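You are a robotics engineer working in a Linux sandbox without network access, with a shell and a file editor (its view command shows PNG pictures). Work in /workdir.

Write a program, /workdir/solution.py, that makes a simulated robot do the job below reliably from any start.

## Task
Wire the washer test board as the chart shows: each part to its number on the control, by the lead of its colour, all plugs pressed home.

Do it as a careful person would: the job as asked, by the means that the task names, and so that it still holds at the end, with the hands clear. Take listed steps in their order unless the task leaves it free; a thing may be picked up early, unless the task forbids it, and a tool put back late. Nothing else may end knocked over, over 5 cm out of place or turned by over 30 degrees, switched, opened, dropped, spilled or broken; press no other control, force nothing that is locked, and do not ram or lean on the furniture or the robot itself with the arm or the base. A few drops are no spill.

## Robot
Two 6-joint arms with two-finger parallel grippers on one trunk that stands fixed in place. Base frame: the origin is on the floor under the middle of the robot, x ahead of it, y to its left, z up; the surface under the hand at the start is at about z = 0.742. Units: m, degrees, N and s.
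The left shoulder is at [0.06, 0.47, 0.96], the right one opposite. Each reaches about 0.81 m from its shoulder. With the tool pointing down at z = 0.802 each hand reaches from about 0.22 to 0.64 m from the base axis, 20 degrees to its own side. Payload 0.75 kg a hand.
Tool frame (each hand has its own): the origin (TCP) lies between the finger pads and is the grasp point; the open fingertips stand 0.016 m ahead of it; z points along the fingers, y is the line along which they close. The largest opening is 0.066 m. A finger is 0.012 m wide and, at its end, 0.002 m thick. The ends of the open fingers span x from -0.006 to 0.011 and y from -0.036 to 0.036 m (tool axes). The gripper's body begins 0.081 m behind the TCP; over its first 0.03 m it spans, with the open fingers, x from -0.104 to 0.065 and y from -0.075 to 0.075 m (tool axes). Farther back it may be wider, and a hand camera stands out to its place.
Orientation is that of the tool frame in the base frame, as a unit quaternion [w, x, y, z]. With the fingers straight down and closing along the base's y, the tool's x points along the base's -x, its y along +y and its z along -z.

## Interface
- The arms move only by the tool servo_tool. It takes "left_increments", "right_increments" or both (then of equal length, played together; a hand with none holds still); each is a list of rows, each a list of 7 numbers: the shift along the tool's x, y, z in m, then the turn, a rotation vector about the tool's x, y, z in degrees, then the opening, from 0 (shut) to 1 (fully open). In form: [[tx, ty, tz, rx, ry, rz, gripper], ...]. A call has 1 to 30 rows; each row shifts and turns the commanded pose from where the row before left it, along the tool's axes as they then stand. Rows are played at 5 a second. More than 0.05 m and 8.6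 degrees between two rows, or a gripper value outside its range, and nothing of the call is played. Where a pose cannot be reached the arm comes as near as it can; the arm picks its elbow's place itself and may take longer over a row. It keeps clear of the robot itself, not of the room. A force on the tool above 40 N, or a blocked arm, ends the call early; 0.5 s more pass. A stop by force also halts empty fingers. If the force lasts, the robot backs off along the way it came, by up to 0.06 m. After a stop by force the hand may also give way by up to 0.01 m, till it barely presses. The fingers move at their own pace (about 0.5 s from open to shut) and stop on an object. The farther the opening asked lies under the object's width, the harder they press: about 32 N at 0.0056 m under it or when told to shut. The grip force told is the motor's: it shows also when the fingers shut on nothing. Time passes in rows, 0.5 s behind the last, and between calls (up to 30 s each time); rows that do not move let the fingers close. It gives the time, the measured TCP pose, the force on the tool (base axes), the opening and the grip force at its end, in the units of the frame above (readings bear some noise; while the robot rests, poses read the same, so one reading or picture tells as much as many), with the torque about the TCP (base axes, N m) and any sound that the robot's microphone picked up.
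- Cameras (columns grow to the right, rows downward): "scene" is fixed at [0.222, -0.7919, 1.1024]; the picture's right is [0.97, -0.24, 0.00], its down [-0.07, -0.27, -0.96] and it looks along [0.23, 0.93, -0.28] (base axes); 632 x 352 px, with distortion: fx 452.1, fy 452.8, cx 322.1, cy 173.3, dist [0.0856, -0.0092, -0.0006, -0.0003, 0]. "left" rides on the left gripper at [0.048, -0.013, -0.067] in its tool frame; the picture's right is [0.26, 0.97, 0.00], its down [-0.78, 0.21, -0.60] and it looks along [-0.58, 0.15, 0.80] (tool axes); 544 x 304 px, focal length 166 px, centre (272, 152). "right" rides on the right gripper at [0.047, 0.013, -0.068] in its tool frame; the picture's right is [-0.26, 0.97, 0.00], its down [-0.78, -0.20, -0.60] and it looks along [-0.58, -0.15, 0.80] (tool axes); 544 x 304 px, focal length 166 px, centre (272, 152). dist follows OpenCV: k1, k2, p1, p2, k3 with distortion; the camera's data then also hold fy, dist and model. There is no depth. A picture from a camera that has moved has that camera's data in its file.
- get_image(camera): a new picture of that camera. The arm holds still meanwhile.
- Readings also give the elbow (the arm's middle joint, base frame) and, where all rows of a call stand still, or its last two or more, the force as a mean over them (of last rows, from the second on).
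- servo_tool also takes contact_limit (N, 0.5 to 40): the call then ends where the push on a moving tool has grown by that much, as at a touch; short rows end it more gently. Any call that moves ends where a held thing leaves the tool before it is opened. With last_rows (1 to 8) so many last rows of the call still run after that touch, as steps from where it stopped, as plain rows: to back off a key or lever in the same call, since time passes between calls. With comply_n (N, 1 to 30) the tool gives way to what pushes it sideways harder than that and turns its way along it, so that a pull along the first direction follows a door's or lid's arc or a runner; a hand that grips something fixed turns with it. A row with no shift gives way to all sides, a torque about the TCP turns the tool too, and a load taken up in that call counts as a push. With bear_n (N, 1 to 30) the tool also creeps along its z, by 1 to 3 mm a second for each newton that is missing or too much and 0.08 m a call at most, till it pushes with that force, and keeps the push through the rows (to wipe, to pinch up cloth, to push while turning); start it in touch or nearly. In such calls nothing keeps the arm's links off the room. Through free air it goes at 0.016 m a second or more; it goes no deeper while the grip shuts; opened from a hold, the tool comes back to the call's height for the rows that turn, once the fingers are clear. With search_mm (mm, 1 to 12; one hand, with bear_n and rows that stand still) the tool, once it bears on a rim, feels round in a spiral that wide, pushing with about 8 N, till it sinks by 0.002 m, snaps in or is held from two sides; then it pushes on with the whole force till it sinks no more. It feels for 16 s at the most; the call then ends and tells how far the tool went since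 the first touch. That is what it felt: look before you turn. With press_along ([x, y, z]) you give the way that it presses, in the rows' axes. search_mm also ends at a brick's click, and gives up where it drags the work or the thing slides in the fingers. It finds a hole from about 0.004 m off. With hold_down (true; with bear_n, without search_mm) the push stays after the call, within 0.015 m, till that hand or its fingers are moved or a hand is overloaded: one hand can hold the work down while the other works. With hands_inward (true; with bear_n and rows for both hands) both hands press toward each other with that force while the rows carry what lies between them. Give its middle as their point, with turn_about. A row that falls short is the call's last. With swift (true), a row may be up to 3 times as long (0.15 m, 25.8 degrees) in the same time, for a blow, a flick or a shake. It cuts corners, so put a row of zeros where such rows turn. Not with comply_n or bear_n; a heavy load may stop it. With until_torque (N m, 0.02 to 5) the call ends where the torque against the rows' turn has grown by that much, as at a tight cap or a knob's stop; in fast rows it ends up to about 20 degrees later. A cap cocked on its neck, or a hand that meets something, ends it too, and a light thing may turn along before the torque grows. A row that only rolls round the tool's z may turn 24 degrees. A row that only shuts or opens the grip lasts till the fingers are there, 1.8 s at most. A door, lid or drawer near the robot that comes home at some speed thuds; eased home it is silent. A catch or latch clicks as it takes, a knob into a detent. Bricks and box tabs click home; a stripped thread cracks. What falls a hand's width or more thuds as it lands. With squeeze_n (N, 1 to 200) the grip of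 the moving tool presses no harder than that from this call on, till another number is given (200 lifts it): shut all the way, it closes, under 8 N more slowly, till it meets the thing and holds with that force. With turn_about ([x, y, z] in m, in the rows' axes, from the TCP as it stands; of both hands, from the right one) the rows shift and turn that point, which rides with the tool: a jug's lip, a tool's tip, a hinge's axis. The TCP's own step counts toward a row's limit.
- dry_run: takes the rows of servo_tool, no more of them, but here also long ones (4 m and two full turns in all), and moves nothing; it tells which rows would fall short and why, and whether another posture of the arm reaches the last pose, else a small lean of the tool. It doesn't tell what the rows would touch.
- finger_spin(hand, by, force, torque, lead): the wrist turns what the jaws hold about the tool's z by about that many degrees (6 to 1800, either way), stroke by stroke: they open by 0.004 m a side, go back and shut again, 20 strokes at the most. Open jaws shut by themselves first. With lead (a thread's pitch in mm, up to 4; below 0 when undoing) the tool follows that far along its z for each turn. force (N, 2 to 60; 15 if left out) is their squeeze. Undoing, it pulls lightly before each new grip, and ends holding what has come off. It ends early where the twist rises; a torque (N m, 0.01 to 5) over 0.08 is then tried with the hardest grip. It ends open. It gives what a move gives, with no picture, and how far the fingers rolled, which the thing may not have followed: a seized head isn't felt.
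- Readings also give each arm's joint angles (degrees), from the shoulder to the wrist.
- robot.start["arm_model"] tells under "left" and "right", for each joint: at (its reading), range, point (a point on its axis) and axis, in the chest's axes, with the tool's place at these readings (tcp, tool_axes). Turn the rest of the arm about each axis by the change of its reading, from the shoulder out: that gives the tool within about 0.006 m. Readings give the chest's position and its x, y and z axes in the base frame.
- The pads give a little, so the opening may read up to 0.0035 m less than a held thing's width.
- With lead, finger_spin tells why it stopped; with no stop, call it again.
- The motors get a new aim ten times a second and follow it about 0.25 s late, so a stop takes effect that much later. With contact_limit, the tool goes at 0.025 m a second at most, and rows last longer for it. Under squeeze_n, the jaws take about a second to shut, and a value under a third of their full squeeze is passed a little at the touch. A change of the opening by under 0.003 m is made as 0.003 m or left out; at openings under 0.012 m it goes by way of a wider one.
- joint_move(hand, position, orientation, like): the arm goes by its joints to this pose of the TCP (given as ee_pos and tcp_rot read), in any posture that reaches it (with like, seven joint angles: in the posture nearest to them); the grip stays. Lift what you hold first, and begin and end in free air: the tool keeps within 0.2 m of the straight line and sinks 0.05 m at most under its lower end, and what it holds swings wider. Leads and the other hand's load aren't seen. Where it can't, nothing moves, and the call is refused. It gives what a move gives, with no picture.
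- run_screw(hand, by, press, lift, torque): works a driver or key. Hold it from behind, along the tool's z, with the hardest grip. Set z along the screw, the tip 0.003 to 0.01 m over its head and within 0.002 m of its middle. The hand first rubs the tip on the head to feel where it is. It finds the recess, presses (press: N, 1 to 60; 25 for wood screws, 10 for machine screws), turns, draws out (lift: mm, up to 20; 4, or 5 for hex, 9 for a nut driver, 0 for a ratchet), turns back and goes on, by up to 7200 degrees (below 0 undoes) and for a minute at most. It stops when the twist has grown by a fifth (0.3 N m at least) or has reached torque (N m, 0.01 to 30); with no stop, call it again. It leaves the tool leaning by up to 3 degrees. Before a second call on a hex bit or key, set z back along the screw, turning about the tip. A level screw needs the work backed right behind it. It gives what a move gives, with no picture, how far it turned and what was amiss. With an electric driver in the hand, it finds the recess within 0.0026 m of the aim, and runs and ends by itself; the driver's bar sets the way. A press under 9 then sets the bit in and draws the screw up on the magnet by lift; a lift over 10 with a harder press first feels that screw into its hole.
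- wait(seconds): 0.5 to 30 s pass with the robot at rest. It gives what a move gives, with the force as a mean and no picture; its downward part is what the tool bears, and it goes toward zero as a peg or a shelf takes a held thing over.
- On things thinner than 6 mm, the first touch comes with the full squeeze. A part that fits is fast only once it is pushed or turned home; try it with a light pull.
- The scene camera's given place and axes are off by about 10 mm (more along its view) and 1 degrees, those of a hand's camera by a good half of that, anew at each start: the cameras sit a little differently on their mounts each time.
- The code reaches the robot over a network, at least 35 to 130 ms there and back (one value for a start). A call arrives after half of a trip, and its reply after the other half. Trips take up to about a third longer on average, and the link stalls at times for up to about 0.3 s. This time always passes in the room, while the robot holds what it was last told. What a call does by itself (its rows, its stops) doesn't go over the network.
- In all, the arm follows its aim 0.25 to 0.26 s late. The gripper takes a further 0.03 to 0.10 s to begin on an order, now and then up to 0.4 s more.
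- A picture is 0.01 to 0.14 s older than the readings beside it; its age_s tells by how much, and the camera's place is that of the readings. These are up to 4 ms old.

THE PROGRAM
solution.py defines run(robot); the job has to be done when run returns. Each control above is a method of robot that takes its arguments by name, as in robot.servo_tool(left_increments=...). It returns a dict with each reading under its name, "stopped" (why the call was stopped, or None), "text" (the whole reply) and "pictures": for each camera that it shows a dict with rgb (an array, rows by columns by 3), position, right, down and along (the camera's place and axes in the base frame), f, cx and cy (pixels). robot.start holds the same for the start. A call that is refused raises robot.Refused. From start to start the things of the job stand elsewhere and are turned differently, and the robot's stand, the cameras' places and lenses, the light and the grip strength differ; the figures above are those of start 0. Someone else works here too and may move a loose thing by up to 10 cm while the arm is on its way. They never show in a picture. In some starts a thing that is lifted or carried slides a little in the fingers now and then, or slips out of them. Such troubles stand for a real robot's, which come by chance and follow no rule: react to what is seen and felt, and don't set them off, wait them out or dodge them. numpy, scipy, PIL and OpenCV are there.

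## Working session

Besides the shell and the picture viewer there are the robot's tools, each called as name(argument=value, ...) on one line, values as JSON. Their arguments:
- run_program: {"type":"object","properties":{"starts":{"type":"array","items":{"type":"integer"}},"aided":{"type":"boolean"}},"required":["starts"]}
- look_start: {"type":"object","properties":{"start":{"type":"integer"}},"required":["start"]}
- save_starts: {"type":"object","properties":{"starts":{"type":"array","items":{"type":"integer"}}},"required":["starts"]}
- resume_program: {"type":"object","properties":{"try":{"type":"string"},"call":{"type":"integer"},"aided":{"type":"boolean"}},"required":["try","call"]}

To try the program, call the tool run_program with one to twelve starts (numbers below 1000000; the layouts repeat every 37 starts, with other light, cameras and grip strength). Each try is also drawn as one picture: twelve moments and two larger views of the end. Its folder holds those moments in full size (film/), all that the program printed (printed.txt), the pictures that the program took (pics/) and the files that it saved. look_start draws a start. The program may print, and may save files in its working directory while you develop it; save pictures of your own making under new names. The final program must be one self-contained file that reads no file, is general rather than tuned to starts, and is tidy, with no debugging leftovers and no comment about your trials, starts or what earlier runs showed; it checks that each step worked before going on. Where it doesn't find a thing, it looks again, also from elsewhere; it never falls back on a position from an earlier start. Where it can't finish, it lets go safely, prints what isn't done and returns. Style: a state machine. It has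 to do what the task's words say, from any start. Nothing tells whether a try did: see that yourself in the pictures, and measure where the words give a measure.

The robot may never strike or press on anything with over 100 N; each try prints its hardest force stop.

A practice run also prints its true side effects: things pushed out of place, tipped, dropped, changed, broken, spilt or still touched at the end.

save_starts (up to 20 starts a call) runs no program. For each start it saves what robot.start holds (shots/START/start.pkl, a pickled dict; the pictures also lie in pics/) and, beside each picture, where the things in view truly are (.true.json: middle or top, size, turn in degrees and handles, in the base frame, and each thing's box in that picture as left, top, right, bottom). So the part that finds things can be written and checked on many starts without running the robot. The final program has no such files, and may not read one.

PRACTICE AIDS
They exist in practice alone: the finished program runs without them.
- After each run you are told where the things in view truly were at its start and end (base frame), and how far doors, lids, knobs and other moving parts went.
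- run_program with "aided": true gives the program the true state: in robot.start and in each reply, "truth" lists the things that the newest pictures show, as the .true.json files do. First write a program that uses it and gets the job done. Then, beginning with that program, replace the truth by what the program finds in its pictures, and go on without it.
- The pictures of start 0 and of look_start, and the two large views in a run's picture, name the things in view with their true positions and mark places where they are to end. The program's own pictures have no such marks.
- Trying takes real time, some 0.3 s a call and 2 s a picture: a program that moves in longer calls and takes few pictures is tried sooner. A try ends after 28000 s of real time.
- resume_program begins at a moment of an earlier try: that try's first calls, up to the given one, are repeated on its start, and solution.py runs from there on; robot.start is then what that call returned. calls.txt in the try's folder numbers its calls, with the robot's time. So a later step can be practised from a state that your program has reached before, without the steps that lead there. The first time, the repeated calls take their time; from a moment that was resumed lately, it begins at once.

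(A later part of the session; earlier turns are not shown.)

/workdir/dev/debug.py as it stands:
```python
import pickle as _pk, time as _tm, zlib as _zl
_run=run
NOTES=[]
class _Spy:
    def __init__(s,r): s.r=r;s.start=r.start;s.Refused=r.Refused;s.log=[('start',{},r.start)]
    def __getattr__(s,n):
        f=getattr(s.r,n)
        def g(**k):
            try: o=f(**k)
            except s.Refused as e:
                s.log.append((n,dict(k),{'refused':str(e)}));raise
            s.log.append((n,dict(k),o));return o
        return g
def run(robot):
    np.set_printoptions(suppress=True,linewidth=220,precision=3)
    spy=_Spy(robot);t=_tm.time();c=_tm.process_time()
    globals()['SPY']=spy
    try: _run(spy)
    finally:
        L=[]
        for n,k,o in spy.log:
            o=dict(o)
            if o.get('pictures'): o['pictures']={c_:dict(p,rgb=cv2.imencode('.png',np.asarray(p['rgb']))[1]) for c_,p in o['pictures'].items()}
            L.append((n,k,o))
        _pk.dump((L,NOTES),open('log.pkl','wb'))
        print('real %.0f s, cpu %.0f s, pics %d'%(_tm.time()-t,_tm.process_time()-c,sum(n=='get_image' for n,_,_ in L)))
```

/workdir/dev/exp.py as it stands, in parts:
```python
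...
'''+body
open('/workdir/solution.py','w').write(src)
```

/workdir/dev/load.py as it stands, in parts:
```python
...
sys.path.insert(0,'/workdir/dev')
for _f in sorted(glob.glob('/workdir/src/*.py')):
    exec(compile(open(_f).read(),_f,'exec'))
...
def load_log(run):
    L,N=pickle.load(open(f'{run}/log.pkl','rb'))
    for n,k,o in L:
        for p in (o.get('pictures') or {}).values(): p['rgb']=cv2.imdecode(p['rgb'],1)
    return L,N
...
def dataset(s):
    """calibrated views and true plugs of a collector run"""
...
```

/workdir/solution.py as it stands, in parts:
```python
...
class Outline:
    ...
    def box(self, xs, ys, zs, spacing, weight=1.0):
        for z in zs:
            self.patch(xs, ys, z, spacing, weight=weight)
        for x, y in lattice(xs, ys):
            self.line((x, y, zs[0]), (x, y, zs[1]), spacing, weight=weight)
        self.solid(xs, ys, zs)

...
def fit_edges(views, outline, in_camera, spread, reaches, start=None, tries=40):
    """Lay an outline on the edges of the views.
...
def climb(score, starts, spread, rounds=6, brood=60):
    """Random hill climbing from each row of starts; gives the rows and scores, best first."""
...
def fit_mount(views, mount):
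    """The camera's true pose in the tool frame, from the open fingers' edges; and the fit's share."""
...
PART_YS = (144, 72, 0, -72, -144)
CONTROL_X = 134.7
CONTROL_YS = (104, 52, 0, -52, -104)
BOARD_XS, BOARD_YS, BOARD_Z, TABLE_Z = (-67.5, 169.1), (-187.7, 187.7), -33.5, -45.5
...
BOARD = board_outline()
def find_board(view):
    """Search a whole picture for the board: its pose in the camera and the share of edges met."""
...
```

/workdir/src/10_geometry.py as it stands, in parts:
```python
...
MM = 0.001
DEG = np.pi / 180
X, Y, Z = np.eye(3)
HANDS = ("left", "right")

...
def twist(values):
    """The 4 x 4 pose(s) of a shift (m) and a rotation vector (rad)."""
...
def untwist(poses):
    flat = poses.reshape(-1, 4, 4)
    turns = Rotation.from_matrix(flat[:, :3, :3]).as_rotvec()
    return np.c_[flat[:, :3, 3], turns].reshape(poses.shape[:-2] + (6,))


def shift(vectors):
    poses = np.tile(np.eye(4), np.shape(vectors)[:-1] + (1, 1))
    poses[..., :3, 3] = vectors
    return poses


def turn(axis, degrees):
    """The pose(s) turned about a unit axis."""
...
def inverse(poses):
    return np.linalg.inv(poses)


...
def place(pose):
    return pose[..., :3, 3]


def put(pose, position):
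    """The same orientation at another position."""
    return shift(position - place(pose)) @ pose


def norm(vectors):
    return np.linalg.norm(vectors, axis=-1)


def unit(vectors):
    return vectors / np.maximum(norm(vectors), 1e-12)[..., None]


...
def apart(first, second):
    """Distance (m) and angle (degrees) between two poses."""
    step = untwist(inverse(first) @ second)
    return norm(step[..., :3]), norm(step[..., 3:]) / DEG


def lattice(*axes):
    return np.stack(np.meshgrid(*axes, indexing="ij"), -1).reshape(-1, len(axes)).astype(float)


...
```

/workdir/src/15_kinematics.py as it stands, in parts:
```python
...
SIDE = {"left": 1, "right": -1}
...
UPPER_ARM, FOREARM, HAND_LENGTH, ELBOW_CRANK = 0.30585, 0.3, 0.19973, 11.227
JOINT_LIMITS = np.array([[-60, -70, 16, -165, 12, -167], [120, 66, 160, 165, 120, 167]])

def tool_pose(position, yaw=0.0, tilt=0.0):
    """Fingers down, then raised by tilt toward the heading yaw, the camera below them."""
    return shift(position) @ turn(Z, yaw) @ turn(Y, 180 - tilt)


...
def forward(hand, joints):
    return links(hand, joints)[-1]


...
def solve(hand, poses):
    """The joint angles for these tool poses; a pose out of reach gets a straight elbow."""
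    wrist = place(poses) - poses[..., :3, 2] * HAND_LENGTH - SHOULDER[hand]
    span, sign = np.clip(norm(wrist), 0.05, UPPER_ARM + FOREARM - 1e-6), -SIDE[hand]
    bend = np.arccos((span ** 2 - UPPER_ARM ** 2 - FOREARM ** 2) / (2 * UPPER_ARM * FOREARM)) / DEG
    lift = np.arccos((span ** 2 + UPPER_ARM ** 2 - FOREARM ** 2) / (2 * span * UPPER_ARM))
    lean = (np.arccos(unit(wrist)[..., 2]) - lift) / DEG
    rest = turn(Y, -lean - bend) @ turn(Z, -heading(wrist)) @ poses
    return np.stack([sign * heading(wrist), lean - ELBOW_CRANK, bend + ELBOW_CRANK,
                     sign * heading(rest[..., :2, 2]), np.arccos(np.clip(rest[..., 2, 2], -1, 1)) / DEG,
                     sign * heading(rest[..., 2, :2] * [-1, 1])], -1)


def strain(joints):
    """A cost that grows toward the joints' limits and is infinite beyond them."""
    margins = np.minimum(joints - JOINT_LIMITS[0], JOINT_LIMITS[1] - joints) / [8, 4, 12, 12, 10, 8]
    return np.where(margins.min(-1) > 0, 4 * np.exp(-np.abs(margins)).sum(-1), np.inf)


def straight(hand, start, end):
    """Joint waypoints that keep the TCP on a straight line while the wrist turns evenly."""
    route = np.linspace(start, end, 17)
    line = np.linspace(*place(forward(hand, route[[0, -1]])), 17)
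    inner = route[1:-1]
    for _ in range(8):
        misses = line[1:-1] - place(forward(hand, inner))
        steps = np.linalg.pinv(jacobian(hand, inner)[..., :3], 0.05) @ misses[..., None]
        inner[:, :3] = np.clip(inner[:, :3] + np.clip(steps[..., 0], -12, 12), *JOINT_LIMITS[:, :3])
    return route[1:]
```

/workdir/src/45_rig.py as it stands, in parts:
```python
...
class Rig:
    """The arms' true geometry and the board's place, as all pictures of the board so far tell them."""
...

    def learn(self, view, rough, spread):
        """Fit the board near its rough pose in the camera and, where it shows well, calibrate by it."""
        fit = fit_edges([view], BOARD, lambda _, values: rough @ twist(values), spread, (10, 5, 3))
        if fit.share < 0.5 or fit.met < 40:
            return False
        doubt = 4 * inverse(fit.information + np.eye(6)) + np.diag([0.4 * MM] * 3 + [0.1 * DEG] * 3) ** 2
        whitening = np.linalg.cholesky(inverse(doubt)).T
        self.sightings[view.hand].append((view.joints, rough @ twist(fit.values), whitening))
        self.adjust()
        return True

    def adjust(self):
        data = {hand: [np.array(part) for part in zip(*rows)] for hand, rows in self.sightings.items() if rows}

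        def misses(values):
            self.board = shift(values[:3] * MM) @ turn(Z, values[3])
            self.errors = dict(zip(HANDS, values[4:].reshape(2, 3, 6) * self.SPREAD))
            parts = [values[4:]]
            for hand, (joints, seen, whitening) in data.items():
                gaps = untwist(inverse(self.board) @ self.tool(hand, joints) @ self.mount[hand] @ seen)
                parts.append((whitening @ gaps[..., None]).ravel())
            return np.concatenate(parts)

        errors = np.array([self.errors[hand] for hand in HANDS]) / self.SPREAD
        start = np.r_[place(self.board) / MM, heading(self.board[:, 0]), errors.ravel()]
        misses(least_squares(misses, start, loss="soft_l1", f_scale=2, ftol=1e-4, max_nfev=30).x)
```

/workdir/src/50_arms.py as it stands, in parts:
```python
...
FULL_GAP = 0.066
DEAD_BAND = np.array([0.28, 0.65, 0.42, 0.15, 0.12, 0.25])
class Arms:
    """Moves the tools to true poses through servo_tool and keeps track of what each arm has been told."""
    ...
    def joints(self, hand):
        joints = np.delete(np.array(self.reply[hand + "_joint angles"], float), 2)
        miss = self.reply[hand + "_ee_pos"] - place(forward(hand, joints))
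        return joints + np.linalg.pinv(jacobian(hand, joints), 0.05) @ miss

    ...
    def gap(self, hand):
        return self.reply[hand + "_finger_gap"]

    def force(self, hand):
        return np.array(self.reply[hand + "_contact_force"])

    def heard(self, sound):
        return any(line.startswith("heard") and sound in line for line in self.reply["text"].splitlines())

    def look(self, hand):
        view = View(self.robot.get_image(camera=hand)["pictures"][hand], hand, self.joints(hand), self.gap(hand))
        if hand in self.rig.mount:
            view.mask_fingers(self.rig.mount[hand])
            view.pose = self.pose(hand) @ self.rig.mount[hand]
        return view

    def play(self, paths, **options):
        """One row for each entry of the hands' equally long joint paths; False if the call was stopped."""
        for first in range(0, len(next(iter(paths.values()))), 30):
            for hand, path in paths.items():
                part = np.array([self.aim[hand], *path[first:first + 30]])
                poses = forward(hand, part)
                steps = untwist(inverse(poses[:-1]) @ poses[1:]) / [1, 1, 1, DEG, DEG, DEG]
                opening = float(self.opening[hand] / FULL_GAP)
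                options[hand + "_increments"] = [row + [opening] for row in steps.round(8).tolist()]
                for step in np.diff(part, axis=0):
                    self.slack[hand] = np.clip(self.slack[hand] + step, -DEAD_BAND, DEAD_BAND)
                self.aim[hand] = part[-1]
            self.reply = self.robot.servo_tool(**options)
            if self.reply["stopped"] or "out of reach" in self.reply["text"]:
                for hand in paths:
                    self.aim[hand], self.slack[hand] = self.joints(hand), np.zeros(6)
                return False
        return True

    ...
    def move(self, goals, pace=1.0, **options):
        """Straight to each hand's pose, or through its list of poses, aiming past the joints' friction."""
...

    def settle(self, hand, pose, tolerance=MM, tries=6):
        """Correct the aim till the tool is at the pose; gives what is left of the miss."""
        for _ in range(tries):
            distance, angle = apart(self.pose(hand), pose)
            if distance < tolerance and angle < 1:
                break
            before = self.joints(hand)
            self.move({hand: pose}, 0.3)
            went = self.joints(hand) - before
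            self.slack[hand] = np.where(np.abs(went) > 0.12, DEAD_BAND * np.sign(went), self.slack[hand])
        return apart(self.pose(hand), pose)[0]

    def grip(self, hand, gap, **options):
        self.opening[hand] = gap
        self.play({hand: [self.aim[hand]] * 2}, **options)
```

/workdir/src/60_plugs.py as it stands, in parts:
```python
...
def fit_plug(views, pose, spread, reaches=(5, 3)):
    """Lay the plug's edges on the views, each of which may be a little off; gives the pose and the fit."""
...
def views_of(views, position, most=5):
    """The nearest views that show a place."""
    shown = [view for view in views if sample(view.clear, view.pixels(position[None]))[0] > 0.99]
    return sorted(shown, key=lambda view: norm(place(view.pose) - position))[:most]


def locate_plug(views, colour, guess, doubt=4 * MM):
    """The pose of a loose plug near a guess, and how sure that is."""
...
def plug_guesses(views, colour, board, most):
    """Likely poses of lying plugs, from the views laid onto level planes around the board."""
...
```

View /workdir/view/a.png

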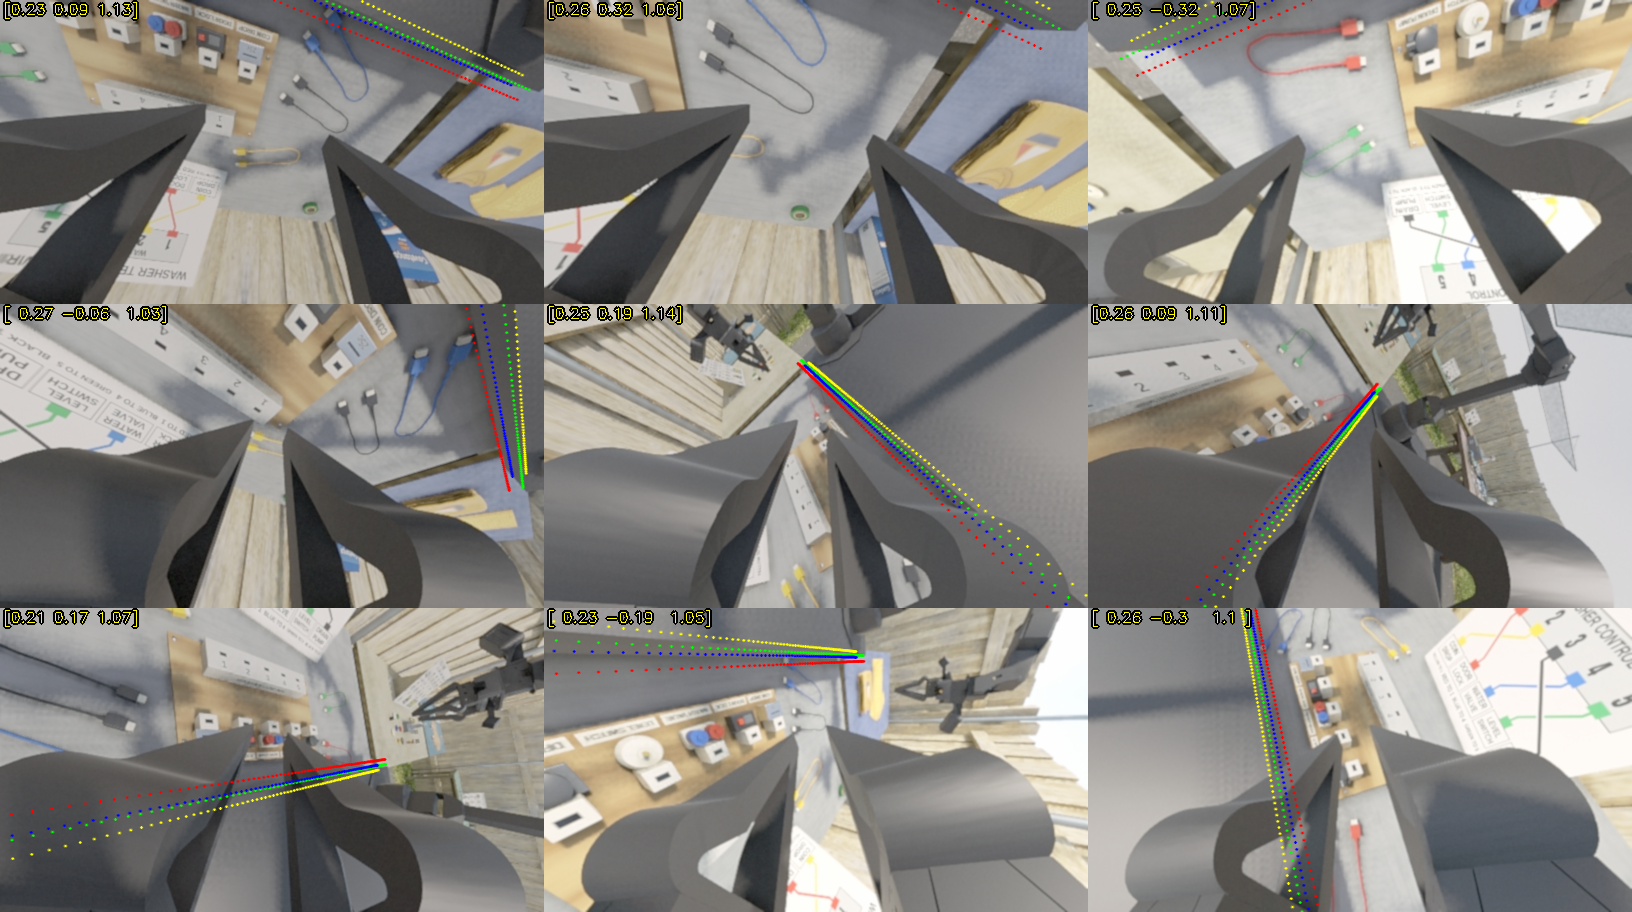

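```bash
cd /workdir; python3 - <<'E'
p='src/15_kinematics.py';s=open(p).read()
a=s.index('def strain');b=s.index('def straight')
s=s[:a]+'''def strain(joints):
    """A cost that grows toward the joints' limits and is prohibitive beyond them."""
    margins = np.minimum(joints - JOINT_LIMITS[0], JOINT_LIMITS[1] - joints) / [8, 4, 12, 12, 10, 8]
    return np.where(margins > 0, 4 * np.exp(-np.abs(margins)), UNREACHABLE - 10 * margins).sum(-1)


'''+s[b:]
s=s.replace("\n\n\ndef tool_pose","\nUNREACHABLE = 100\n\n\ndef tool_pose")
s=s.replace('''a pose out of reach gets a straight elbow."""''','''the elbow of a pose out of reach lies beyond its limit."""''')
s=s.replace("lean - ELBOW_CRANK, bend + ELBOW_CRANK,\n","lean - ELBOW_CRANK, bend + ELBOW_CRANK - (norm(wrist) - span) / MM,\n")
open(p,'w').write(s)
p='src/45_rig.py';s=open(p).read()
a=s.index('    def learn');b=s.index('    def adjust')
s=s[:a]+'''    def learn(self, view, rough=None, doubt=1.0):
        """Calibrate by a view if it shows the board well; gives the board's pose as this view has it."""
        rough = inverse(view.pose) @ self.board if rough is None else rough
        spread = np.diag([MM] * 3 + [0.4 * DEG] * 3) * doubt
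        spread[:3, 3:] = np.cross(place(inverse(rough)), spread[3:, 3:]).T
        fit = fit_edges([view], BOARD, lambda _, values: rough @ twist(values), spread, (3 + 2 * doubt, 4, 3))
        if fit.share < 0.5 or fit.met < 40:
            return None
        covariance = 4 * inverse(fit.information + np.eye(6)) + np.diag([0.4 * MM] * 3 + [0.1 * DEG] * 3) ** 2
        seen = rough @ twist(fit.values)
        self.sightings[view.hand].append((view.joints, seen, np.linalg.cholesky(inverse(covariance)).T))
        if self.board is None:
            self.board = view.pose @ seen
        self.adjust()
        return view.pose @ seen

'''+s[b:]
open(p,'w').write(s)
p='src/50_arms.py';s=open(p).read()
a=s.index('    def settle');b=s.index('    def grip')
s=s[:a]+'''    def settle(self, hand, pose, loose):
        """Correct the aim till the tool is at the pose; a miss along the loose direction counts less."""
        for attempt in range(10):
            now, before = self.pose(hand), self.joints(hand)
            miss = place(now) - place(pose)
            if norm(miss - 0.6 * loose * (miss @ loose)) < (1 + 0.1 * attempt) * MM and apart(now, pose)[1] < 1.5:
                return True
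            self.move({hand: pose}, 0.3)
            went = self.joints(hand) - before
            self.slack[hand] = np.where(np.abs(went) > 0.12, DEAD_BAND * np.sign(went), self.slack[hand])
        return False

'''+s[b:]
open(p,'w').write(s)
p='dev/build.py';s=open(p).read()
s=s.replace("if '--debug' in a:","if '--debug' not in a: src=''.join(l for l in src.splitlines(True) if not l.rstrip().endswith('#D'))\nif '--debug' in a:")
open(p,'w').write(s)
p='dev/debug.py';s=open(p).read()
s=s.replace("NOTES=[]\n",'''NOTES=[]
TRACE=[]
def note(*a):
    f=lambda x:('%.3g'%x if isinstance(x,float) else '['+' '.join('%.1f'%v if abs(v)<20 else '%.0f'%v for v in x)+']' if isinstance(x,np.ndarray) else str(x))
    t=[o['time'] for _,_,o in SPY.log if 'time' in o][-1]
    TRACE.append('%d t%.0f '%(len(SPY.log)-1,t)+' '.join(map(f,a)))
def mmdeg(T): return untwist(T)/([MM]*3+[DEG]*3)
def shot(tag,views,pose):
    for v in views: NOTES.append(('shot',tag,v.index,inverse(v.pose)@pose,v.pose))
def snap(job,name):
    NOTES.append(('state',name,len(SPY.log)-1,_pk.dumps(dict(rig=vars(job.rig),arms={k:v for k,v in vars(job.arms).items() if k in('aim','slack','opening')},job={k:v for k,v in vars(job).items() if k not in('rig','arms','plan','views')}))))
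''')
s=s.replace("        _pk.dump((L,NOTES)","        open('trace.txt','w').write('\\n'.join(TRACE)+'\\n')\n        _pk.dump((L,NOTES)")
open(p,'w').write(s)
p='src/50_arms.py';s=open(p).read()
s=s.replace("        if hand in self.rig.mount:","        view.index = len(SPY.log) - 1  #D\n        if hand in self.rig.mount:")
s=s.replace('''                for hand in paths:
                    self.aim''','''                note("STOP", self.reply["stopped"] or "out of reach")  #D
                for hand in paths:
                    self.aim''')
open(p,'w').write(s)
E
cat > src/70_planner.py <<'E'


# ---------------------------------------------------------------- choosing grips and poses

PAD = np.array([3.5, 0, 11]) * MM
HAND_CORNERS = np.array([(x, y * side, z) for side in (1, -1) for x, y, z in (
    (27, 42, -48), (-25, 42, -50), (66, 32, -62), (32, 75, -81), (-32, 75, -81), (-104, 30, -81),
    (-104, 30, -111), (45, 45, -200), (-45, 45, -200), (5, 32, -15))]) * MM
# Boxes (mm): the table, the parts and the control in the board's frame, and the robot's own deck.
FIXTURES = np.array([[(-900, -900, -900), (900, 900, BOARD_Z)], [(-48, -168, -50), (13, 168, 3)],
                     [(103, -135, -50), (157, 135, 0)]]) * MM
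DECK = np.array([[(-900, -900, 0), (160, 900, 830)]]) * MM


def grip_pose(angle, along, across=0.0):
    """A tool in the plug's frame, its pads at a place (mm), the plug's tip turned by angle to its camera."""
    return shift(np.array([across, 0, along]) * MM) @ turn(Y, -angle) @ shift(-PAD)


def grip_angle(held):
    return np.arctan2(held[0, 2], held[2, 2]) / DEG


def squared_up(held, roll):
    """The pose of a plug in the tool's frame once the fingers have shut on it."""
    return shift(place(held) * [1, 0, 1]) @ turn(Y, grip_angle(held)) @ turn(Z, roll)


def backed(poses, distance):
    return poses @ shift(-distance * Z)


def box_distance(points, boxes):
    """The signed distance of points from the nearest box."""
    beyond = np.maximum(boxes[:, 0] - points[..., None, :], points[..., None, :] - boxes[:, 1])
    return (norm(np.maximum(beyond, 0)) + np.minimum(beyond.max(-1), 0)).min(-1)


class Planner:
    """Weighs tool poses by how easily an arm takes them and how clear the hand stays."""

    FRONT, REAR = 10, -3

    def __init__(self, arms, seated):
        self.arms, self.rig, self.seated = arms, arms.rig, seated

    def socket_pose(self, socket, height=0.0):
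        """The pose of a plug with its tip this high over the socket's mouth."""
        return self.rig.board @ shift(np.array([*socket, TIP[2]]) * MM + height * Z) @ turn(Y, 180)

    def effort(self, hand, poses, room=0.02):
        corners = carry(poses, HAND_CORNERS)
        local = carry(inverse(self.rig.board), corners)
        plugs = np.reshape([[(x - 7, y - 10, 0), (x + 7, y + 10, 36)] for x, y in self.seated], (-1, 2, 3)) * MM
        free = np.minimum(box_distance(local, np.vstack([FIXTURES, plugs])), box_distance(corners, DECK)).min(-1)
        chart = np.max([0.205 + 0.4 * local[..., 2] - 0.9 * local[..., 0], np.abs(local[..., 1]) - 0.27,
                        local[..., 2] - 0.225], 0).min(-1)
        crowding = 4 * np.maximum(0, 1 - free / room) ** 2 + 2 * np.maximum(0, 1 - chart / 0.03)
        return strain(self.rig.joints(hand, poses)) + crowding

    def travel(self, hand, poses):
        return norm(self.rig.joints(hand, poses) - self.arms.joints(hand)) / 150

    def ease(self, hand, wish, distance=0.03, angle=15):
        """A pose near the wished one that the arm takes easily."""
        spread = np.array([distance] * 3 + [angle * DEG] * 3)

        def score(values):
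            return -self.effort(hand, wish @ twist(values), 0.04) - norm(values / spread) ** 2

        return wish @ twist(climb(score, np.zeros((1, 6)), spread, rounds=10)[0][0])

    def insertion(self, socket):
        """The hand and the grip angle that suit a socket best."""
        angles = np.arange(20, 61, 2.5)
        poses = self.socket_pose(socket) @ grip_pose(angles, self.REAR)
        costs = np.array([self.effort(hand, poses) + ((angles - 28) / 18) ** 2 for hand in HANDS])
        hand, angle = np.unravel_index(costs.argmin(), costs.shape)
        return HANDS[hand], angles[angle]

    def pick(self, plug, stations):
        """The cost, hand and tool pose for taking up a lying plug, each hand at its station along it."""
        upright = max((plug @ turn(Z, roll) for roll in range(0, 360, 90)), key=lambda pose: pose[2, 0])
        angle, lean, flip = lattice(np.arange(60, 121, 7.5), np.arange(-30, 31, 5), (0, 180)).T
        options = []
        for hand, station in stations.items():
            pads = upright @ shift(np.array([2, 0, station]) * MM) @ turn(Z, lean) @ turn(Y, -angle)
            poses = shift(np.abs(lean)[:, None] * 0.12 * MM * Z) @ pads @ turn(Z, flip) @ shift(-PAD)
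            costs = (self.effort(hand, poses) + strain(self.rig.joints(hand, backed(poses, 0.04))) / 4
                     + (lean / 15) ** 2 + ((angle - 85) / 30) ** 2 + flip / 150)
            options.append((costs.min(), hand, poses[costs.argmin()]))
        return min(options, key=lambda option: option[0])

    def meeting(self, turns, anchor, reach):
        """The cost and plug pose at which the hands can best take it in these turns of (hand, grip)."""
        def score(values):
            poses, cost = twist(values), 0
            for hand, grip in turns:
                cost += self.effort(hand, poses @ grip, 0.11) + self.travel(hand, poses @ grip) / 2
                cost += strain(self.rig.joints(hand, backed(poses @ grip, 0.06))) / 2
            cost += (np.maximum(0, norm(place(poses) - anchor) - reach) / 0.025) ** 2
            cost += (np.maximum(0, 0.3 - poses[:, 0, 3]) / 0.03) ** 2 + 4 * np.maximum(0, 0.2 - poses[:, 2, 2]) ** 2
            return -cost

        turned = Rotation.random(1200, random_state=0).as_rotvec()
        centre = anchor + unit(np.array([0.38, 0, 1.2]) - anchor) * reach
        starts = np.c_[np.tile(centre, (len(turned), 1)), turned]
        starts = starts[np.argsort(-score(starts))[:4]]
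        found, scores = climb(score, starts, np.array([0.03] * 3 + [0.2] * 3), rounds=8, brood=40)
        return -scores[0], twist(found[0])

    def handover(self, holder, held, inserter, angle, anchor, reach):
        """Where to bring a held plug and the grips by which it gets ready for the inserter."""
        def facing(first, second):
            return first[:3, 2] @ second[:3, 2] < np.cos(118 * DEG)

        grip, helper = inverse(held), OTHER[inserter]
        rolls = turn(Z, np.arange(0, 360, 90))
        readies = rolls[::2] @ grip_pose(angle, self.REAR)
        if holder == helper:
            ways = [[(inserter, ready)] for ready in readies if facing(grip, ready)]
        else:
            ways = [[(helper, front), (inserter, ready)] for front in rolls @ grip_pose(135, self.FRONT)
                    for ready in readies if facing(grip, front) and facing(front, ready)]
        plans = [(*self.meeting([(holder, grip), *way], anchor, reach), way) for way in ways]
        return min(plans, key=lambda plan: plan[0], default=(np.inf, None, None))
E
sed -i 's/^HANDS = ("left", "right")/HANDS = ("left", "right")\nOTHER = {"left": "right", "right": "left"}/' src/10_geometry.py
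cat > src/80_job.py <<'E'


# ---------------------------------------------------------------- the job

# The chart: the parts from left to right, each with its lead's colour and its number on the control.
CHART = (("coin drop", "yellow", 2), ("door lock", "red", 1), ("water valve", "blue", 4),
         ("level switch", "green", 5), ("drain pump", "black", 3))
SOCKETS = {colour: ((0, y), (CONTROL_X, CONTROL_YS[number - 1])) for y, (_, colour, number) in zip(PART_YS, CHART)}
ORDER = ("green", "yellow", "red", "black", "blue")
OPEN = 0.032
SLACK = 0.2


class Job:
    """The state machine: each state is a method that returns the next one."""

    def __init__(self, robot):
        self.rig, self.seated = Rig(), set()
        self.arms = Arms(robot, self.rig)
        self.plan = Planner(self.arms, self.seated)
        self.loose = {colour: [] for colour in SOCKETS}
        self.tries = {socket: 0 for pair in SOCKETS.values() for socket in pair}
        self.colour = self.socket = self.inserter = self.angle = None
        self.plug = self.anchor = self.holder = self.held = None

    # Helpers

    def on_board(self, x, y, z):
        return carry(self.rig.board, np.array([[x, y, z]]) * MM)[0]

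    def rest_pose(self, hand):
        return tool_pose([0.3, 0.38 * SIDE[hand], 1.02])

    def go(self, goals, pace=1.0):
        """Travel to poses, rising first and sinking last where they lie low."""
        routes = {}
        for hand, goal in goals.items():
            ends = (self.arms.pose(hand), goal)
            level = self.rig.board[2, 3] + min(0.13, 0.02 + 0.5 * apart(*ends)[0])
            routes[hand] = [self.plan.ease(hand, shift((level - end[2, 3]) * Z) @ end)
                            for end in ends if end[2, 3] < level - 0.02] + [goal]
        return self.arms.move(routes, pace)

    def rest(self, *hands):
        goals = {hand: self.rest_pose(hand) for hand in hands}
        goals = {hand: pose for hand, pose in goals.items() if apart(self.arms.pose(hand), pose)[0] > 0.05}
        if goals:
            self.go(goals)

    def look_from(self, hand, wish):
        self.go({hand: self.plan.ease(hand, wish)})
        return self.arms.look(hand)

    def scan(self, spot):
        """Two views down onto a spot, by the nearer hand."""
        hand = "left" if spot[1] > 0 else "right"
        self.rest(OTHER[hand])
        self.arms.opening[hand] = FULL_GAP
        return [self.look_from(hand, tool_pose(spot + [step, 0, 0.16], -70 * SIDE[hand])) for step in (0.03, -0.06)]

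    def loose_plugs(self, views, colour):
        """The poses of this colour's loose plugs that the views show, the clearest first."""
        guesses = plug_guesses(views, colour, self.rig.board, 5)
        found = [locate_plug(views_of(views, place(guess)) or views, colour, guess) for guess in guesses]
        taken, plugs = [place(self.plan.socket_pose(socket)) for socket in self.seated], []
        note("seen", colour, *[np.r_[place(inverse(self.rig.board) @ p) / MM, s * 100] for p, s in found])  #D
        for pose, sureness in sorted(found, key=lambda entry: -entry[1]):
            if sureness > 0.47 and all(norm(place(pose) - other) > 0.015 for other in taken):
                taken.append(place(pose))
                plugs.append(pose)
        return plugs[:2 - len(self.seated.intersection(SOCKETS[colour]))]

    def holding(self):
        return self.arms.gap(self.holder) > 2.5 * MM

    def measure_held(self, hands, doubt=2 * MM):
        """Look at the held plug with these hands' cameras and correct its pose in the grip."""
        views = [self.arms.look(hand) for hand in hands]
        tool = self.arms.pose(self.holder)
        free = np.abs(self.held[1, :3]) < 0.5
        spread = np.r_[np.where(free, doubt, 0.3 * MM), np.where(free, 0.5 * DEG, doubt * 30)]
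        pose, fit = fit_plug(views, tool @ self.held, spread, (10, 4, 3))
        note("held", *hands, fit.share, fit.met, mmdeg(inverse(tool @ self.held) @ pose), mmdeg(inverse(pose) @ tool @ shift(PAD)))  #D
        shot("held", views, pose)  #D
        if fit.share > 0.3:
            self.held = inverse(tool) @ pose
        return views

    def shut_on(self, hand, plug):
        """Shut a hand on a plug at this pose; False if it met nothing."""
        held = inverse(self.arms.pose(hand)) @ plug
        self.arms.grip(hand, 0)
        note("shut", hand, self.arms.gap(hand) / MM, mmdeg(inverse(held) @ shift(PAD)))  #D
        if not 2.5 * MM < self.arms.gap(hand) < 19 * MM:
            return False
        self.holder, self.held = hand, squared_up(held, 0 if abs(held[1, 1]) > 0.7 else 90)
        return True

    def let_go(self, hand, distance=0.05):
        self.arms.grip(hand, OPEN)
        self.arms.move({hand: backed(self.arms.pose(hand), distance)}, 0.6)

    # States

    def survey(self):
        """Find where the cameras sit on the hands, then calibrate the arms on the board and note the leads."""
        arms, rig = self.arms, self.rig
        first = {hand: arms.look(hand) for hand in HANDS}
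        arms.move({hand: self.rest_pose(hand) for hand in HANDS})
        views = []
        for hand in HANDS:
            side = SIDE[hand]
            pictures = [first[hand], arms.look(hand)]
            arms.move({hand: tool_pose([0.37, 0.05 * side, 1.03])})
            view = arms.look(hand)
            rig.mount[hand], share = fit_mount([*pictures, view], inverse(forward(hand, view.joints)) @ view.pose)
            view = arms.look(hand)
            rough, seen = find_board(view)
            rig.learn(view, rough)
            note("mount", hand, share, seen)  #D
            for x, y, z, yaw, tilt, roll in ((30, 100, 160, 30, -5, 0), (0, 60, 130, -15, 25, 0),
                                             (70, 80, 170, -70, 0, 0), (-20, 120, 250, -80, 70, 100),
                                             (60, 200, 250, -110, 60, 140), (130, 230, 150, -80, 5, 0),
                                             (30, 260, 140, -95, 0, 0), (-50, 230, 150, -60, 0, 0)):
                wish = tool_pose(np.array([x, y * side, z]) * MM, yaw * side, tilt) @ turn(Z, -roll * side)
                views.append(self.look_from(hand, rig.board @ wish))
                ok = rig.learn(views[-1], doubt=4)
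                note("survey", hand, ok is not None, arms.joints(hand))  #D
            self.rest(hand)
        for view in views:
            view.pose = rig.tool(view.hand, view.joints) @ rig.mount[view.hand]
        for colour in SOCKETS:
            self.loose[colour] = [place(plug) for plug in self.loose_plugs(views, colour)]
        return self.choose

    def choose(self):
        """Take up the next empty socket, of each lead the outer one first."""
        for colour in ORDER:
            for socket in sorted(SOCKETS[colour], key=lambda socket: 0.3 * socket[0] - abs(socket[1])):
                if socket not in self.seated and self.tries[socket] < 3:
                    self.tries[socket] += 1
                    self.colour, self.socket = colour, socket
                    self.inserter, self.angle = self.plan.insertion(socket)
                    note("=====", colour, socket, self.inserter, self.angle)  #D
                    return self.find
        return self.finish

    def stations(self):
        return {self.inserter: Planner.REAR, OTHER[self.inserter]: Planner.FRONT}

    def find(self):
        """Look for the lead's loose plugs, first where they were last seen, and choose one."""
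        spots = [self.on_board(x, y, TABLE_Z) for x, y in lattice((-30, 140), (-270, -70, 70, 270))]
        if self.loose[self.colour]:
            last = np.mean(self.loose[self.colour], 0)
            spots = sorted([last, *spots], key=lambda spot: norm(spot - last))
        for spot in spots:
            self.views = self.scan(spot)
            plugs = self.loose_plugs(self.views, self.colour)
            if plugs:
                break
        else:
            return self.choose
        plugs.sort(key=lambda plug: self.plan.pick(plug, self.stations())[0])
        self.plug, self.loose[self.colour] = plugs[0], [place(plug) for plug in plugs]
        goal = place(self.plan.socket_pose(self.socket))
        anchors = [self.on_board(*socket, 30) for socket in self.seated.intersection(SOCKETS[self.colour])]
        anchors += [other for other in self.loose[self.colour][1:] if norm(other - goal) < SLACK]
        self.anchor = anchors[0] if anchors else None
        return self.pick

    def pick(self):
        """Close in on the plug, looking on the way, and take it up."""
        arms, plug = self.arms, self.plug
        cost, hand, pose = self.plan.pick(plug, self.stations())
        self.rest(OTHER[hand])
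        arms.opening[hand] = 0.045
        for distance in (0.07, 0.025):
            if cost > UNREACHABLE:
                return self.choose
            if distance > 0.05:
                self.go({hand: backed(pose, distance)})
            else:
                arms.move({hand: backed(pose, distance)}, 0.6)
            self.views = [arms.look(hand), *self.views[:2]]
            plug, sureness = locate_plug(self.views, self.colour, plug, 3 * MM)
            shot("pick", self.views[:1], plug)  #D
            cost, hand, pose = self.plan.pick(plug, {hand: self.stations()[hand]})
            note("pick", hand, sureness, cost, place(inverse(self.rig.board) @ plug) / MM, plug[2, :3] / DEG, mmdeg(inverse(plug) @ pose)[3:])  #D
            if sureness < 0.4:
                return self.choose
            arms.opening[hand] = OPEN
        arms.move({hand: backed(pose, 0.012)}, 0.4)
        arms.move({hand: pose}, 0.3)
        arms.settle(hand, pose, pose[:3, 1])
        if not self.shut_on(hand, plug):
            self.let_go(hand)
            return self.choose
        arms.move({hand: backed(pose, 0.06)}, 0.5)
        if not self.holding():
            return self.choose
        self.measure_held([hand])
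        return self.regrip

    def regrip(self):
        """Pass the plug between the hands till the inserter has it by its rear, tip forward."""
        arms = self.arms
        lifted = np.r_[place(arms.pose(self.holder))[:2], self.rig.board[2, 3] + 0.32]
        anchor, reach = (lifted, 0.06) if self.anchor is None else (self.anchor, SLACK)
        cost, plug, turns = self.plan.handover(self.holder, self.held, self.inserter, self.angle, anchor, reach)
        if cost > UNREACHABLE:
            note("no handover")  #D
            return self.put_down
        note("meet", cost, place(inverse(self.rig.board) @ plug) / MM, plug[2, :3], norm(place(plug) - anchor), *[self.rig.joints(h, plug @ g) for h, g in [(self.holder, inverse(self.held))] + turns])  #D
        pose = plug @ inverse(self.held)
        rise = shift((pose[2, 3] - arms.pose(self.holder)[2, 3]) * 0.7 * Z) @ arms.pose(self.holder)
        arms.move({self.holder: [self.plan.ease(self.holder, rise, angle=30), pose]}, 0.8)
        for hand, grip in turns:
            giver = self.holder
            arms.opening[hand] = OPEN
            plug = arms.pose(giver) @ self.held
            far = apart(arms.pose(hand), plug @ grip)[0] > 0.12
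            arms.move({hand: [backed(plug @ grip, distance) for distance in (0.08, 0.03)[1 - far:]]})
            if not self.holding():
                return self.choose
            self.measure_held(HANDS)
            plug = arms.pose(giver) @ self.held
            arms.move({hand: plug @ grip}, 0.3)
            arms.settle(hand, plug @ grip, (plug @ grip)[:3, 1])
            if not self.shut_on(hand, arms.pose(giver) @ self.held):
                self.let_go(hand)
                return self.put_down
            self.held = self.held @ turn(Z, 0 if (arms.pose(hand) @ self.held)[:3, 0] @ plug[:3, 0] > 0 else 180)
            self.let_go(giver)
        self.held = squared_up(self.held, 0)
        self.measure_held(HANDS)
        arms.move({giver: [backed(arms.pose(giver), 0.05), self.rest_pose(giver)]})
        return self.carry if self.holding() else self.choose

    def free_spot(self):
        """A place on the table beside the socket, clear of the other leads' plugs."""
        x, y = self.socket
        others = [plug for colour, plugs in self.loose.items() if colour != self.colour for plug in plugs]
        spots = [self.on_board(ahead, np.sign(y or 1) * 270, TABLE_Z) for ahead in range(0, 140, 20)]
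        return max(spots, key=lambda spot: min([0.1] + [norm(spot - other) for other in others])
                   - 0.3 * norm(spot - self.on_board(30 + x / 2, y, 0)))

    def carry(self):
        """Bring the plug over its socket, laying a hanging end of the lead down beside the board."""
        hand = self.holder
        hover = self.plan.socket_pose(self.socket, 0.03) @ inverse(self.held)
        route = [shift(0.07 * Z) @ hover]
        if self.anchor is None:
            spot = self.free_spot()
            self.loose[self.colour] = [spot]
            self.arms.move({hand: [self.plan.ease(hand, shift(0.08 * Z) @ self.arms.pose(hand)),
                                   self.plan.ease(hand, put(hover, spot + 0.42 * Z), 0.02, 40)]}, 0.6)
            route = [put(hover, spot + 0.22 * Z)] + route
        else:
            self.loose[self.colour] = self.loose[self.colour][1:]
        self.arms.move({hand: [*(self.plan.ease(hand, pose, 0.02, 25) for pose in route), hover]}, 0.6)
        return self.insert if self.holding() else self.choose

    def insert(self):
        """Line the tip up with the mouth and press it in till it snaps."""
        arms, hand = self.arms, self.holder
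        for _ in range(3):
            view, = self.measure_held([hand], 1.5 * MM)
            board = self.rig.learn(view)
            note("board", None if board is None else mmdeg(inverse(self.rig.board) @ board))  #D
            for height in (0.012, 0.004):
                pose = self.plan.socket_pose(self.socket, height) @ inverse(self.held)
                arms.move({hand: pose}, 0.3)
            arms.settle(hand, pose, Z)
            shot("hover", [arms.look(hand)], arms.pose(hand) @ self.held)  #D
            note("hover", mmdeg(inverse(self.plan.socket_pose(self.socket)) @ arms.pose(hand) @ self.held), arms.joints(hand))  #D
            arms.play({hand: [arms.aim[hand]] * 3}, bear_n=25, search_mm=4, press_along=(-pose[2, :3]).tolist())
            snapped = arms.heard("snap")
            note("pressed", snapped, mmdeg(inverse(self.plan.socket_pose(self.socket)) @ arms.pose(hand) @ self.held), arms.force(hand))  #D
            shot("pressed", [arms.look(hand)], arms.pose(hand) @ self.held)  #D
            if not arms.reply["stopped"]:
                arms.move({hand: shift(-2 * MM * Z) @ arms.pose(hand)}, contact_limit=0.5)
            if snapped:
                self.seated.add(self.socket)
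                self.let_go(hand)
                return self.choose
            arms.move({hand: shift(0.025 * Z) @ pose}, 0.3)
            if not self.holding():
                return self.choose
        return self.put_down

    def put_down(self):
        """Lay the held plug on the table, to begin with it anew."""
        hand, spot = self.holder, self.free_spot()
        self.rest(OTHER[hand])
        self.go({hand: self.plan.ease(hand, tool_pose(spot + 0.045 * Z), 0.003, 30)}, 0.6)
        self.let_go(hand)
        self.loose[self.colour] = [spot]
        return self.choose

    def finish(self):
        self.rest(*HANDS)
        for part, colour, number in CHART:
            for socket, name in zip(SOCKETS[colour], (f"the {part}", f"control {number}")):
                if socket not in self.seated:
                    print(f"Not done: the {colour} lead is not plugged into {name}.")


def run(robot):
    job = Job(robot)
    state = job.survey
    state = resume(job, robot) or state  #D
    while state:
        snap(job, state.__name__)  #D
        state = state()
E
cat >> dev/debug.py <<'E'
def resume(job,robot):
    if 'RESUME' not in globals(): return None
    name,blob=RESUME;d=_pk.loads(blob)
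    vars(job.rig).update(d['rig']);vars(job.arms).update(d['arms']);seated=d['job'].pop('seated');vars(job).update(d['job']);job.seated.update(seated);job.views=[]
    return getattr(job,name)
E
cat > dev/build.py <<'E'
"""build solution.py from src/*.py; --debug (log), --main file, --set 'code', --resume run_dir index (state at or before log index)"""
import sys,glob,pickle
a=sys.argv[1:]
src=''.join(open(f).read() for f in sorted(glob.glob('/workdir/src/*.py')))
if '--main' in a: src+='\n\n'+open(a[a.index('--main')+1]).read()
if '--set' in a: src+='\n\n'+a[a.index('--set')+1]+'\n'
if '--resume' in a:
    i=a.index('--resume');L,N=pickle.load(open(a[i+1]+'/log.pkl','rb'))
    st=[n for n in N if n[0]=='state' and n[2]<=int(a[i+2])][-1]
    src+='\nRESUME=%r\n'%((st[1],st[3]),);print('resume state',st[1],'log index',st[2])
if '--debug' in a: src+='\n\n'+open('/workdir/dev/debug.py').read()
else: src=''.join(l for l in src.splitlines(True) if not l.rstrip().endswith('#D'))
open('/workdir/solution.py','w').write(src)
compile(src,'solution.py','exec')
print(len(src.splitlines()),'lines')
E
cat > dev/t_plan.py <<'E'
exec(open('/workdir/dev/load.py').read())
for s in (0,4,21):
    rig,V,T=dataset(s)
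    class A: pass
    a=A();a.rig=rig;Q={h:solve(h,tool_pose([.3,.38*SIDE[h],1.02])) for h in HANDS};a.joints=lambda h:Q[h]
    pl=Planner(a,set())
    for c in ORDER:
        for k,(so,P) in enumerate(zip(SOCKETS[c],[P for cc,P in T if cc==c])):
            Q={h:solve(h,tool_pose([.3,.38*SIDE[h],1.02])) for h in HANDS}
            I,ang=pl.insertion(so);cost,h,pose=pl.pick(P,{I:-3,OTHER[I]:10});Q[h]=rig.joints(h,pose)
            held=squared_up(inverse(pose)@P,0);t=time.time()
            an,re=(np.r_[place(P)[:2],1.1],.06) if k==0 else (place(pl.socket_pose(SOCKETS[c][0])),.2)
            c2,M,way=pl.handover(h,held,I,ang,an,re)
            print(s,c[:3],so,I[0],ang,'pick',h[0],'%.1f %.0f'%(cost,grip_angle(held)),'lean %.0f'%(pose[2,1]/DEG),'meet %.1f'%c2,*([] if M is None else [place(M).round(2),M[2,:3].round(1)]+[rig.joints(hh,M@g)[2:].round().astype(int) for hh,g in [(h,inverse(held))]+way]),'%.1fs'%(time.time()-t))
E
python3 dev/t_plan.py
```

```text
0 gre (0, -72) r 27.5 pick r 0.4 90 lean 5 meet 3.1 [ 0.5  -0.14  1.1 ] [0.7 0.5 0.5] [74 30 61 89] [ 45 114  43  36] [71 95 93 44] 0.1s
0 gre (134.7, -104) r 35.0 pick r 1.5 98 lean 10 meet 1.7 [0.45 0.   1.  ] [0.7 0.3 0.6] [ 67  19  54 119] [ 95 121  65  23] [ 83 109  73  35] 0.1s
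0 yel (0, 144) l 25.0 pick l 0.5 98 lean -5 meet 16.6 [0.45 0.23 1.09] [ 0.8 -0.4  0.5] [88 29 69 78] [ 30 121  24  39] [ 87  91 108  39] 0.1s
0 yel (134.7, 52) l 27.5 pick l 2.4 82 lean -5 meet 2.9 [0.41 0.15 1.  ] [0.6 0.6 0.5] [ 85  58  86 117] [ 66 122  51  92] [125 122  81  67] 0.1s
0 red (0, 72) l 27.5 pick r 0.3 82 lean -5 meet inf 0.0s
0 red (134.7, 104) l 25.0 pick r 0.2 82 lean 0 meet inf 0.0s
0 bla (0, -144) r 25.0 pick l 0.7 98 lean 5 meet 7.2 [0.33 0.27 1.08] [ 0.9  0.5 -0.2] [ 110   31   72 -125] [  36 -127   28   99] 0.1s
0 bla (134.7, 0) l 27.5 pick l 0.4 90 lean 5 meet 2.0 [ 0.44 -0.03  1.  ] [ 0.8 -0.2  0.6] [ 62  22  54 120] [ 98 120  76  27] [ 82 115  69  34] 0.1s
0 blu (0, 0) l 27.5 pick l 1.4 98 lean 5 meet 4.5 [0.3  0.25 1.11] [ 0.8 -0.4  0.4] [109   5  68 121] [ 46 131  41  32] [135  90  90  35] 0.1s
0 blu (134.7, -52) l 35.0 pick l 0.9 98 lean 5 meet 1.8 [0.44 0.08 1.  ] [ 0.8 -0.2  0.6] [ 82  22  54 119] [ 73 116  64  45] [105 113  72  31] 0.1s
4 gre (0, -72) r 27.5 pick r 0.4 82 lean -5 meet 11.0 [ 0.36 -0.26  1.1 ] [0.8 0.3 0.5] [109  39  70  80] [ 31 119  28  45] [121  86  99  35] 0.1s
4 gre (134.7, -104) r 22.5 pick r 0.3 82 lean -5 meet 2.7 [ 0.38 -0.13  1.  ] [0.8 0.1 0.6] [106  40  47  96] [ 78 132  60  29] [119 110  87  23] 0.1s
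4 yel (0, 144) l 27.5 pick l 4.8 75 lean -10 meet 1.6 [0.48 0.06 1.1 ] [ 0.8 -0.2  0.5] [ 68  41  60 103] [ 65 110  61  49] [ 85 107  71  46] 0.1s
4 yel (134.7, 52) r 27.5 pick l 8.4 68 lean -10 meet inf 0.0s
4 red (0, 72) l 27.5 pick r 1.9 98 lean -10 meet 4.5 [ 0.28 -0.26  1.1 ] [ 0.8 -0.6 -0.1] [ 117   27   67 -124] [  47 -132   37   94] 0.1s
4 red (134.7, 104) l 27.5 pick r 1.3 98 lean -5 meet 1.6 [ 0.32 -0.02  1.01] [0.1 1.  0.1] [ 95  85  79 -29] [ 90 105  84 -44] 0.1s
4 bla (0, -144) r 25.0 pick l 0.4 90 lean 5 meet inf 0.0s
4 bla (134.7, 0) r 27.5 pick l 0.3 90 lean 0 meet inf 0.0s
4 blu (0, 0) r 27.5 pick l 4.2 68 lean 20 meet inf 0.0s
4 blu (134.7, -52) r 25.0 pick l 0.8 82 lean 5 meet inf 0.0s
21 gre (0, -72) r 27.5 pick r 1.2 98 lean 10 meet 16.0 [ 0.5  -0.19  1.09] [0.7 0.6 0.4] [83 26 54 73] [ 30 117  27  26] [ 60  86 103  43] 0.1s
21 gre (134.7, -104) r 27.5 pick r 4.0 105 lean 10 meet 2.0 [ 0.47 -0.1   1.01] [0.7 0.3 0.6] [ 77   8  54 120] [ 65 115  56  37] [ 92 105  82  32] 0.1s
21 yel (0, 144) l 25.0 pick l 3.7 68 lean -15 meet 13.6 [0.54 0.14 1.08] [ 0.8 -0.1  0.6] [47 58 86 88] [ 31 100  33  71] [ 57 100  94  65] 0.1s
21 yel (134.7, 52) l 52.5 pick l 9.2 60 lean -24 meet 1.4 [0.49 0.04 1.  ] [0.7 0.3 0.6] [75 78 63 91] [ 73 109  59  72] [80 89 63 81] 0.1s
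21 red (0, 72) l 27.5 pick r 0.6 90 lean -5 meet inf 0.0s
21 red (134.7, 104) l 40.0 pick r 0.4 90 lean -5 meet 1.4 [0.36 0.   0.99] [-0.1  1.   0.1] [ 84  95  82 -26] [ 88  99  82 -31] 0.1s
21 bla (0, -144) r 25.0 pick l 0.1 82 lean 0 meet inf 0.0s
21 bla (134.7, 0) r 40.0 pick l 0.4 82 lean -5 meet 1.5 [ 0.41 -0.08  0.99] [-0.   1.   0.1] [  80 -119   60   34] [101  99  80 129] 0.1s
21 blu (0, 0) r 27.5 pick l 0.7 82 lean 5 meet inf 0.0s
21 blu (134.7, -52) r 30.0 pick l 0.5 90 lean 5 meet 1.3 [0.39 0.01 1.  ] [-0.1  1.   0.1] [ 89 104  80 133] [  95 -115   65   36] 0.1s
```

```bash
cd /workdir; python3 - <<'E'
p='src/70_planner.py';s=open(p).read()
s=s.replace('''                     + (lean / 15) ** 2 + ((angle - 85) / 30) ** 2 + flip / 150)
''','''                     + (lean / 15) ** 2)
            if station == self.FRONT:
                costs += ((angle - 110) / 20) ** 2 + UNREACHABLE * (angle < 90)
            else:
                costs += ((angle - 80) / 30) ** 2 + flip / 150
''')
s=s.replace("np.cos(118 * DEG)","np.cos(108 * DEG)")
s=s.replace("angles = np.arange(20, 61, 2.5)","angles = np.arange(25, 61, 2.5)").replace("(angles - 28) / 18","(angles - 30) / 18")
open(p,'w').write(s)
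p='src/80_job.py';s=open(p).read()
s=s.replace('''        lifted = np.r_[place(arms.pose(self.holder))[:2], self.rig.board[2, 3] + 0.32]
''','''        lifted = np.array([0.4, 0.12 * SIDE[self.holder], self.rig.board[2, 3] + 0.48])
''')
open(p,'w').write(s)
E
sed -i 's/np.r_\[place(P)\[:2\],1.1\]/np.r_[.4,.12*SIDE[h],1.265]/; s/for s in (0,4,21)/for s in (0,4)/' dev/t_plan.py; python3 dev/t_plan.py | grep '(0,'; python3 dev/build.py --debug --set 'ORDER=("green","red")'
```

```text
0 gre (0, -72) r 30.0 pick r 0.5 90 lean 5 meet 1.5 [ 0.39 -0.07  1.24] [0.6 0.8 0.3] [ 69 -10  57 127] [ 68 106  54  28] [83 90 68 40] 0.1s
0 yel (0, 144) l 30.0 pick l 0.5 68 lean -5 meet 1.3 [0.39 0.08 1.23] [ 0.7 -0.6  0.4] [ 74  32  56 101] [ 70 113  55  38] [88 90 65 52] 0.1s
0 red (0, 72) l 30.0 pick r 0.1 -112 lean -0 meet 1.4 [ 0.38 -0.06  1.28] [ 0.5 -0.4  0.8] [  86  102   67 -120] [ 63 118  59  45] 0.1s
0 bla (0, -144) r 27.5 pick l 0.4 112 lean 5 meet 1.4 [0.36 0.07 1.26] [-0.4 -0.7  0.6] [86 98 75 38] [ 60 115  66  29] 0.1s
0 blu (0, 0) l 30.0 pick l 1.6 98 lean 5 meet 1.6 [0.37 0.07 1.24] [ 0.5 -0.8  0.3] [ 70 -23  59 130] [ 72 107  53  24] [84 89 69 35] 0.1s
4 gre (0, -72) r 30.0 pick r 0.4 75 lean -5 meet 1.4 [ 0.39 -0.07  1.23] [0.7 0.6 0.4] [ 70  14  56 115] [ 68 109  56  39] [89 89 61 50] 0.1s
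4 yel (0, 144) l 30.0 pick l 4.7 68 lean -5 meet 1.4 [0.37 0.07 1.25] [ 0.7 -0.6  0.3] [ 71  17  57 110] [ 69 113  59  30] [86 81 60 55] 0.1s
4 red (0, 72) l 30.0 pick r 1.0 -105 lean 5 meet 1.3 [ 0.35 -0.1   1.23] [-0.1  1.   0.2] [81 79 77 -5] [  69 -106   47   12] 0.1s
4 bla (0, -144) r 30.0 pick l 0.2 -105 lean -0 meet 1.4 [0.37 0.07 1.28] [0.5 0.4 0.8] [  87  108   70 -124] [ 63 120  59  44] 0.1s
4 blu (0, 0) r 30.0 pick l 7.4 90 lean 29 meet 1.5 [0.36 0.07 1.25] [-0.3  0.8  0.4] [ 93 116  76 131] [  72 -112   48  -18] 0.1s
1223 lines
```

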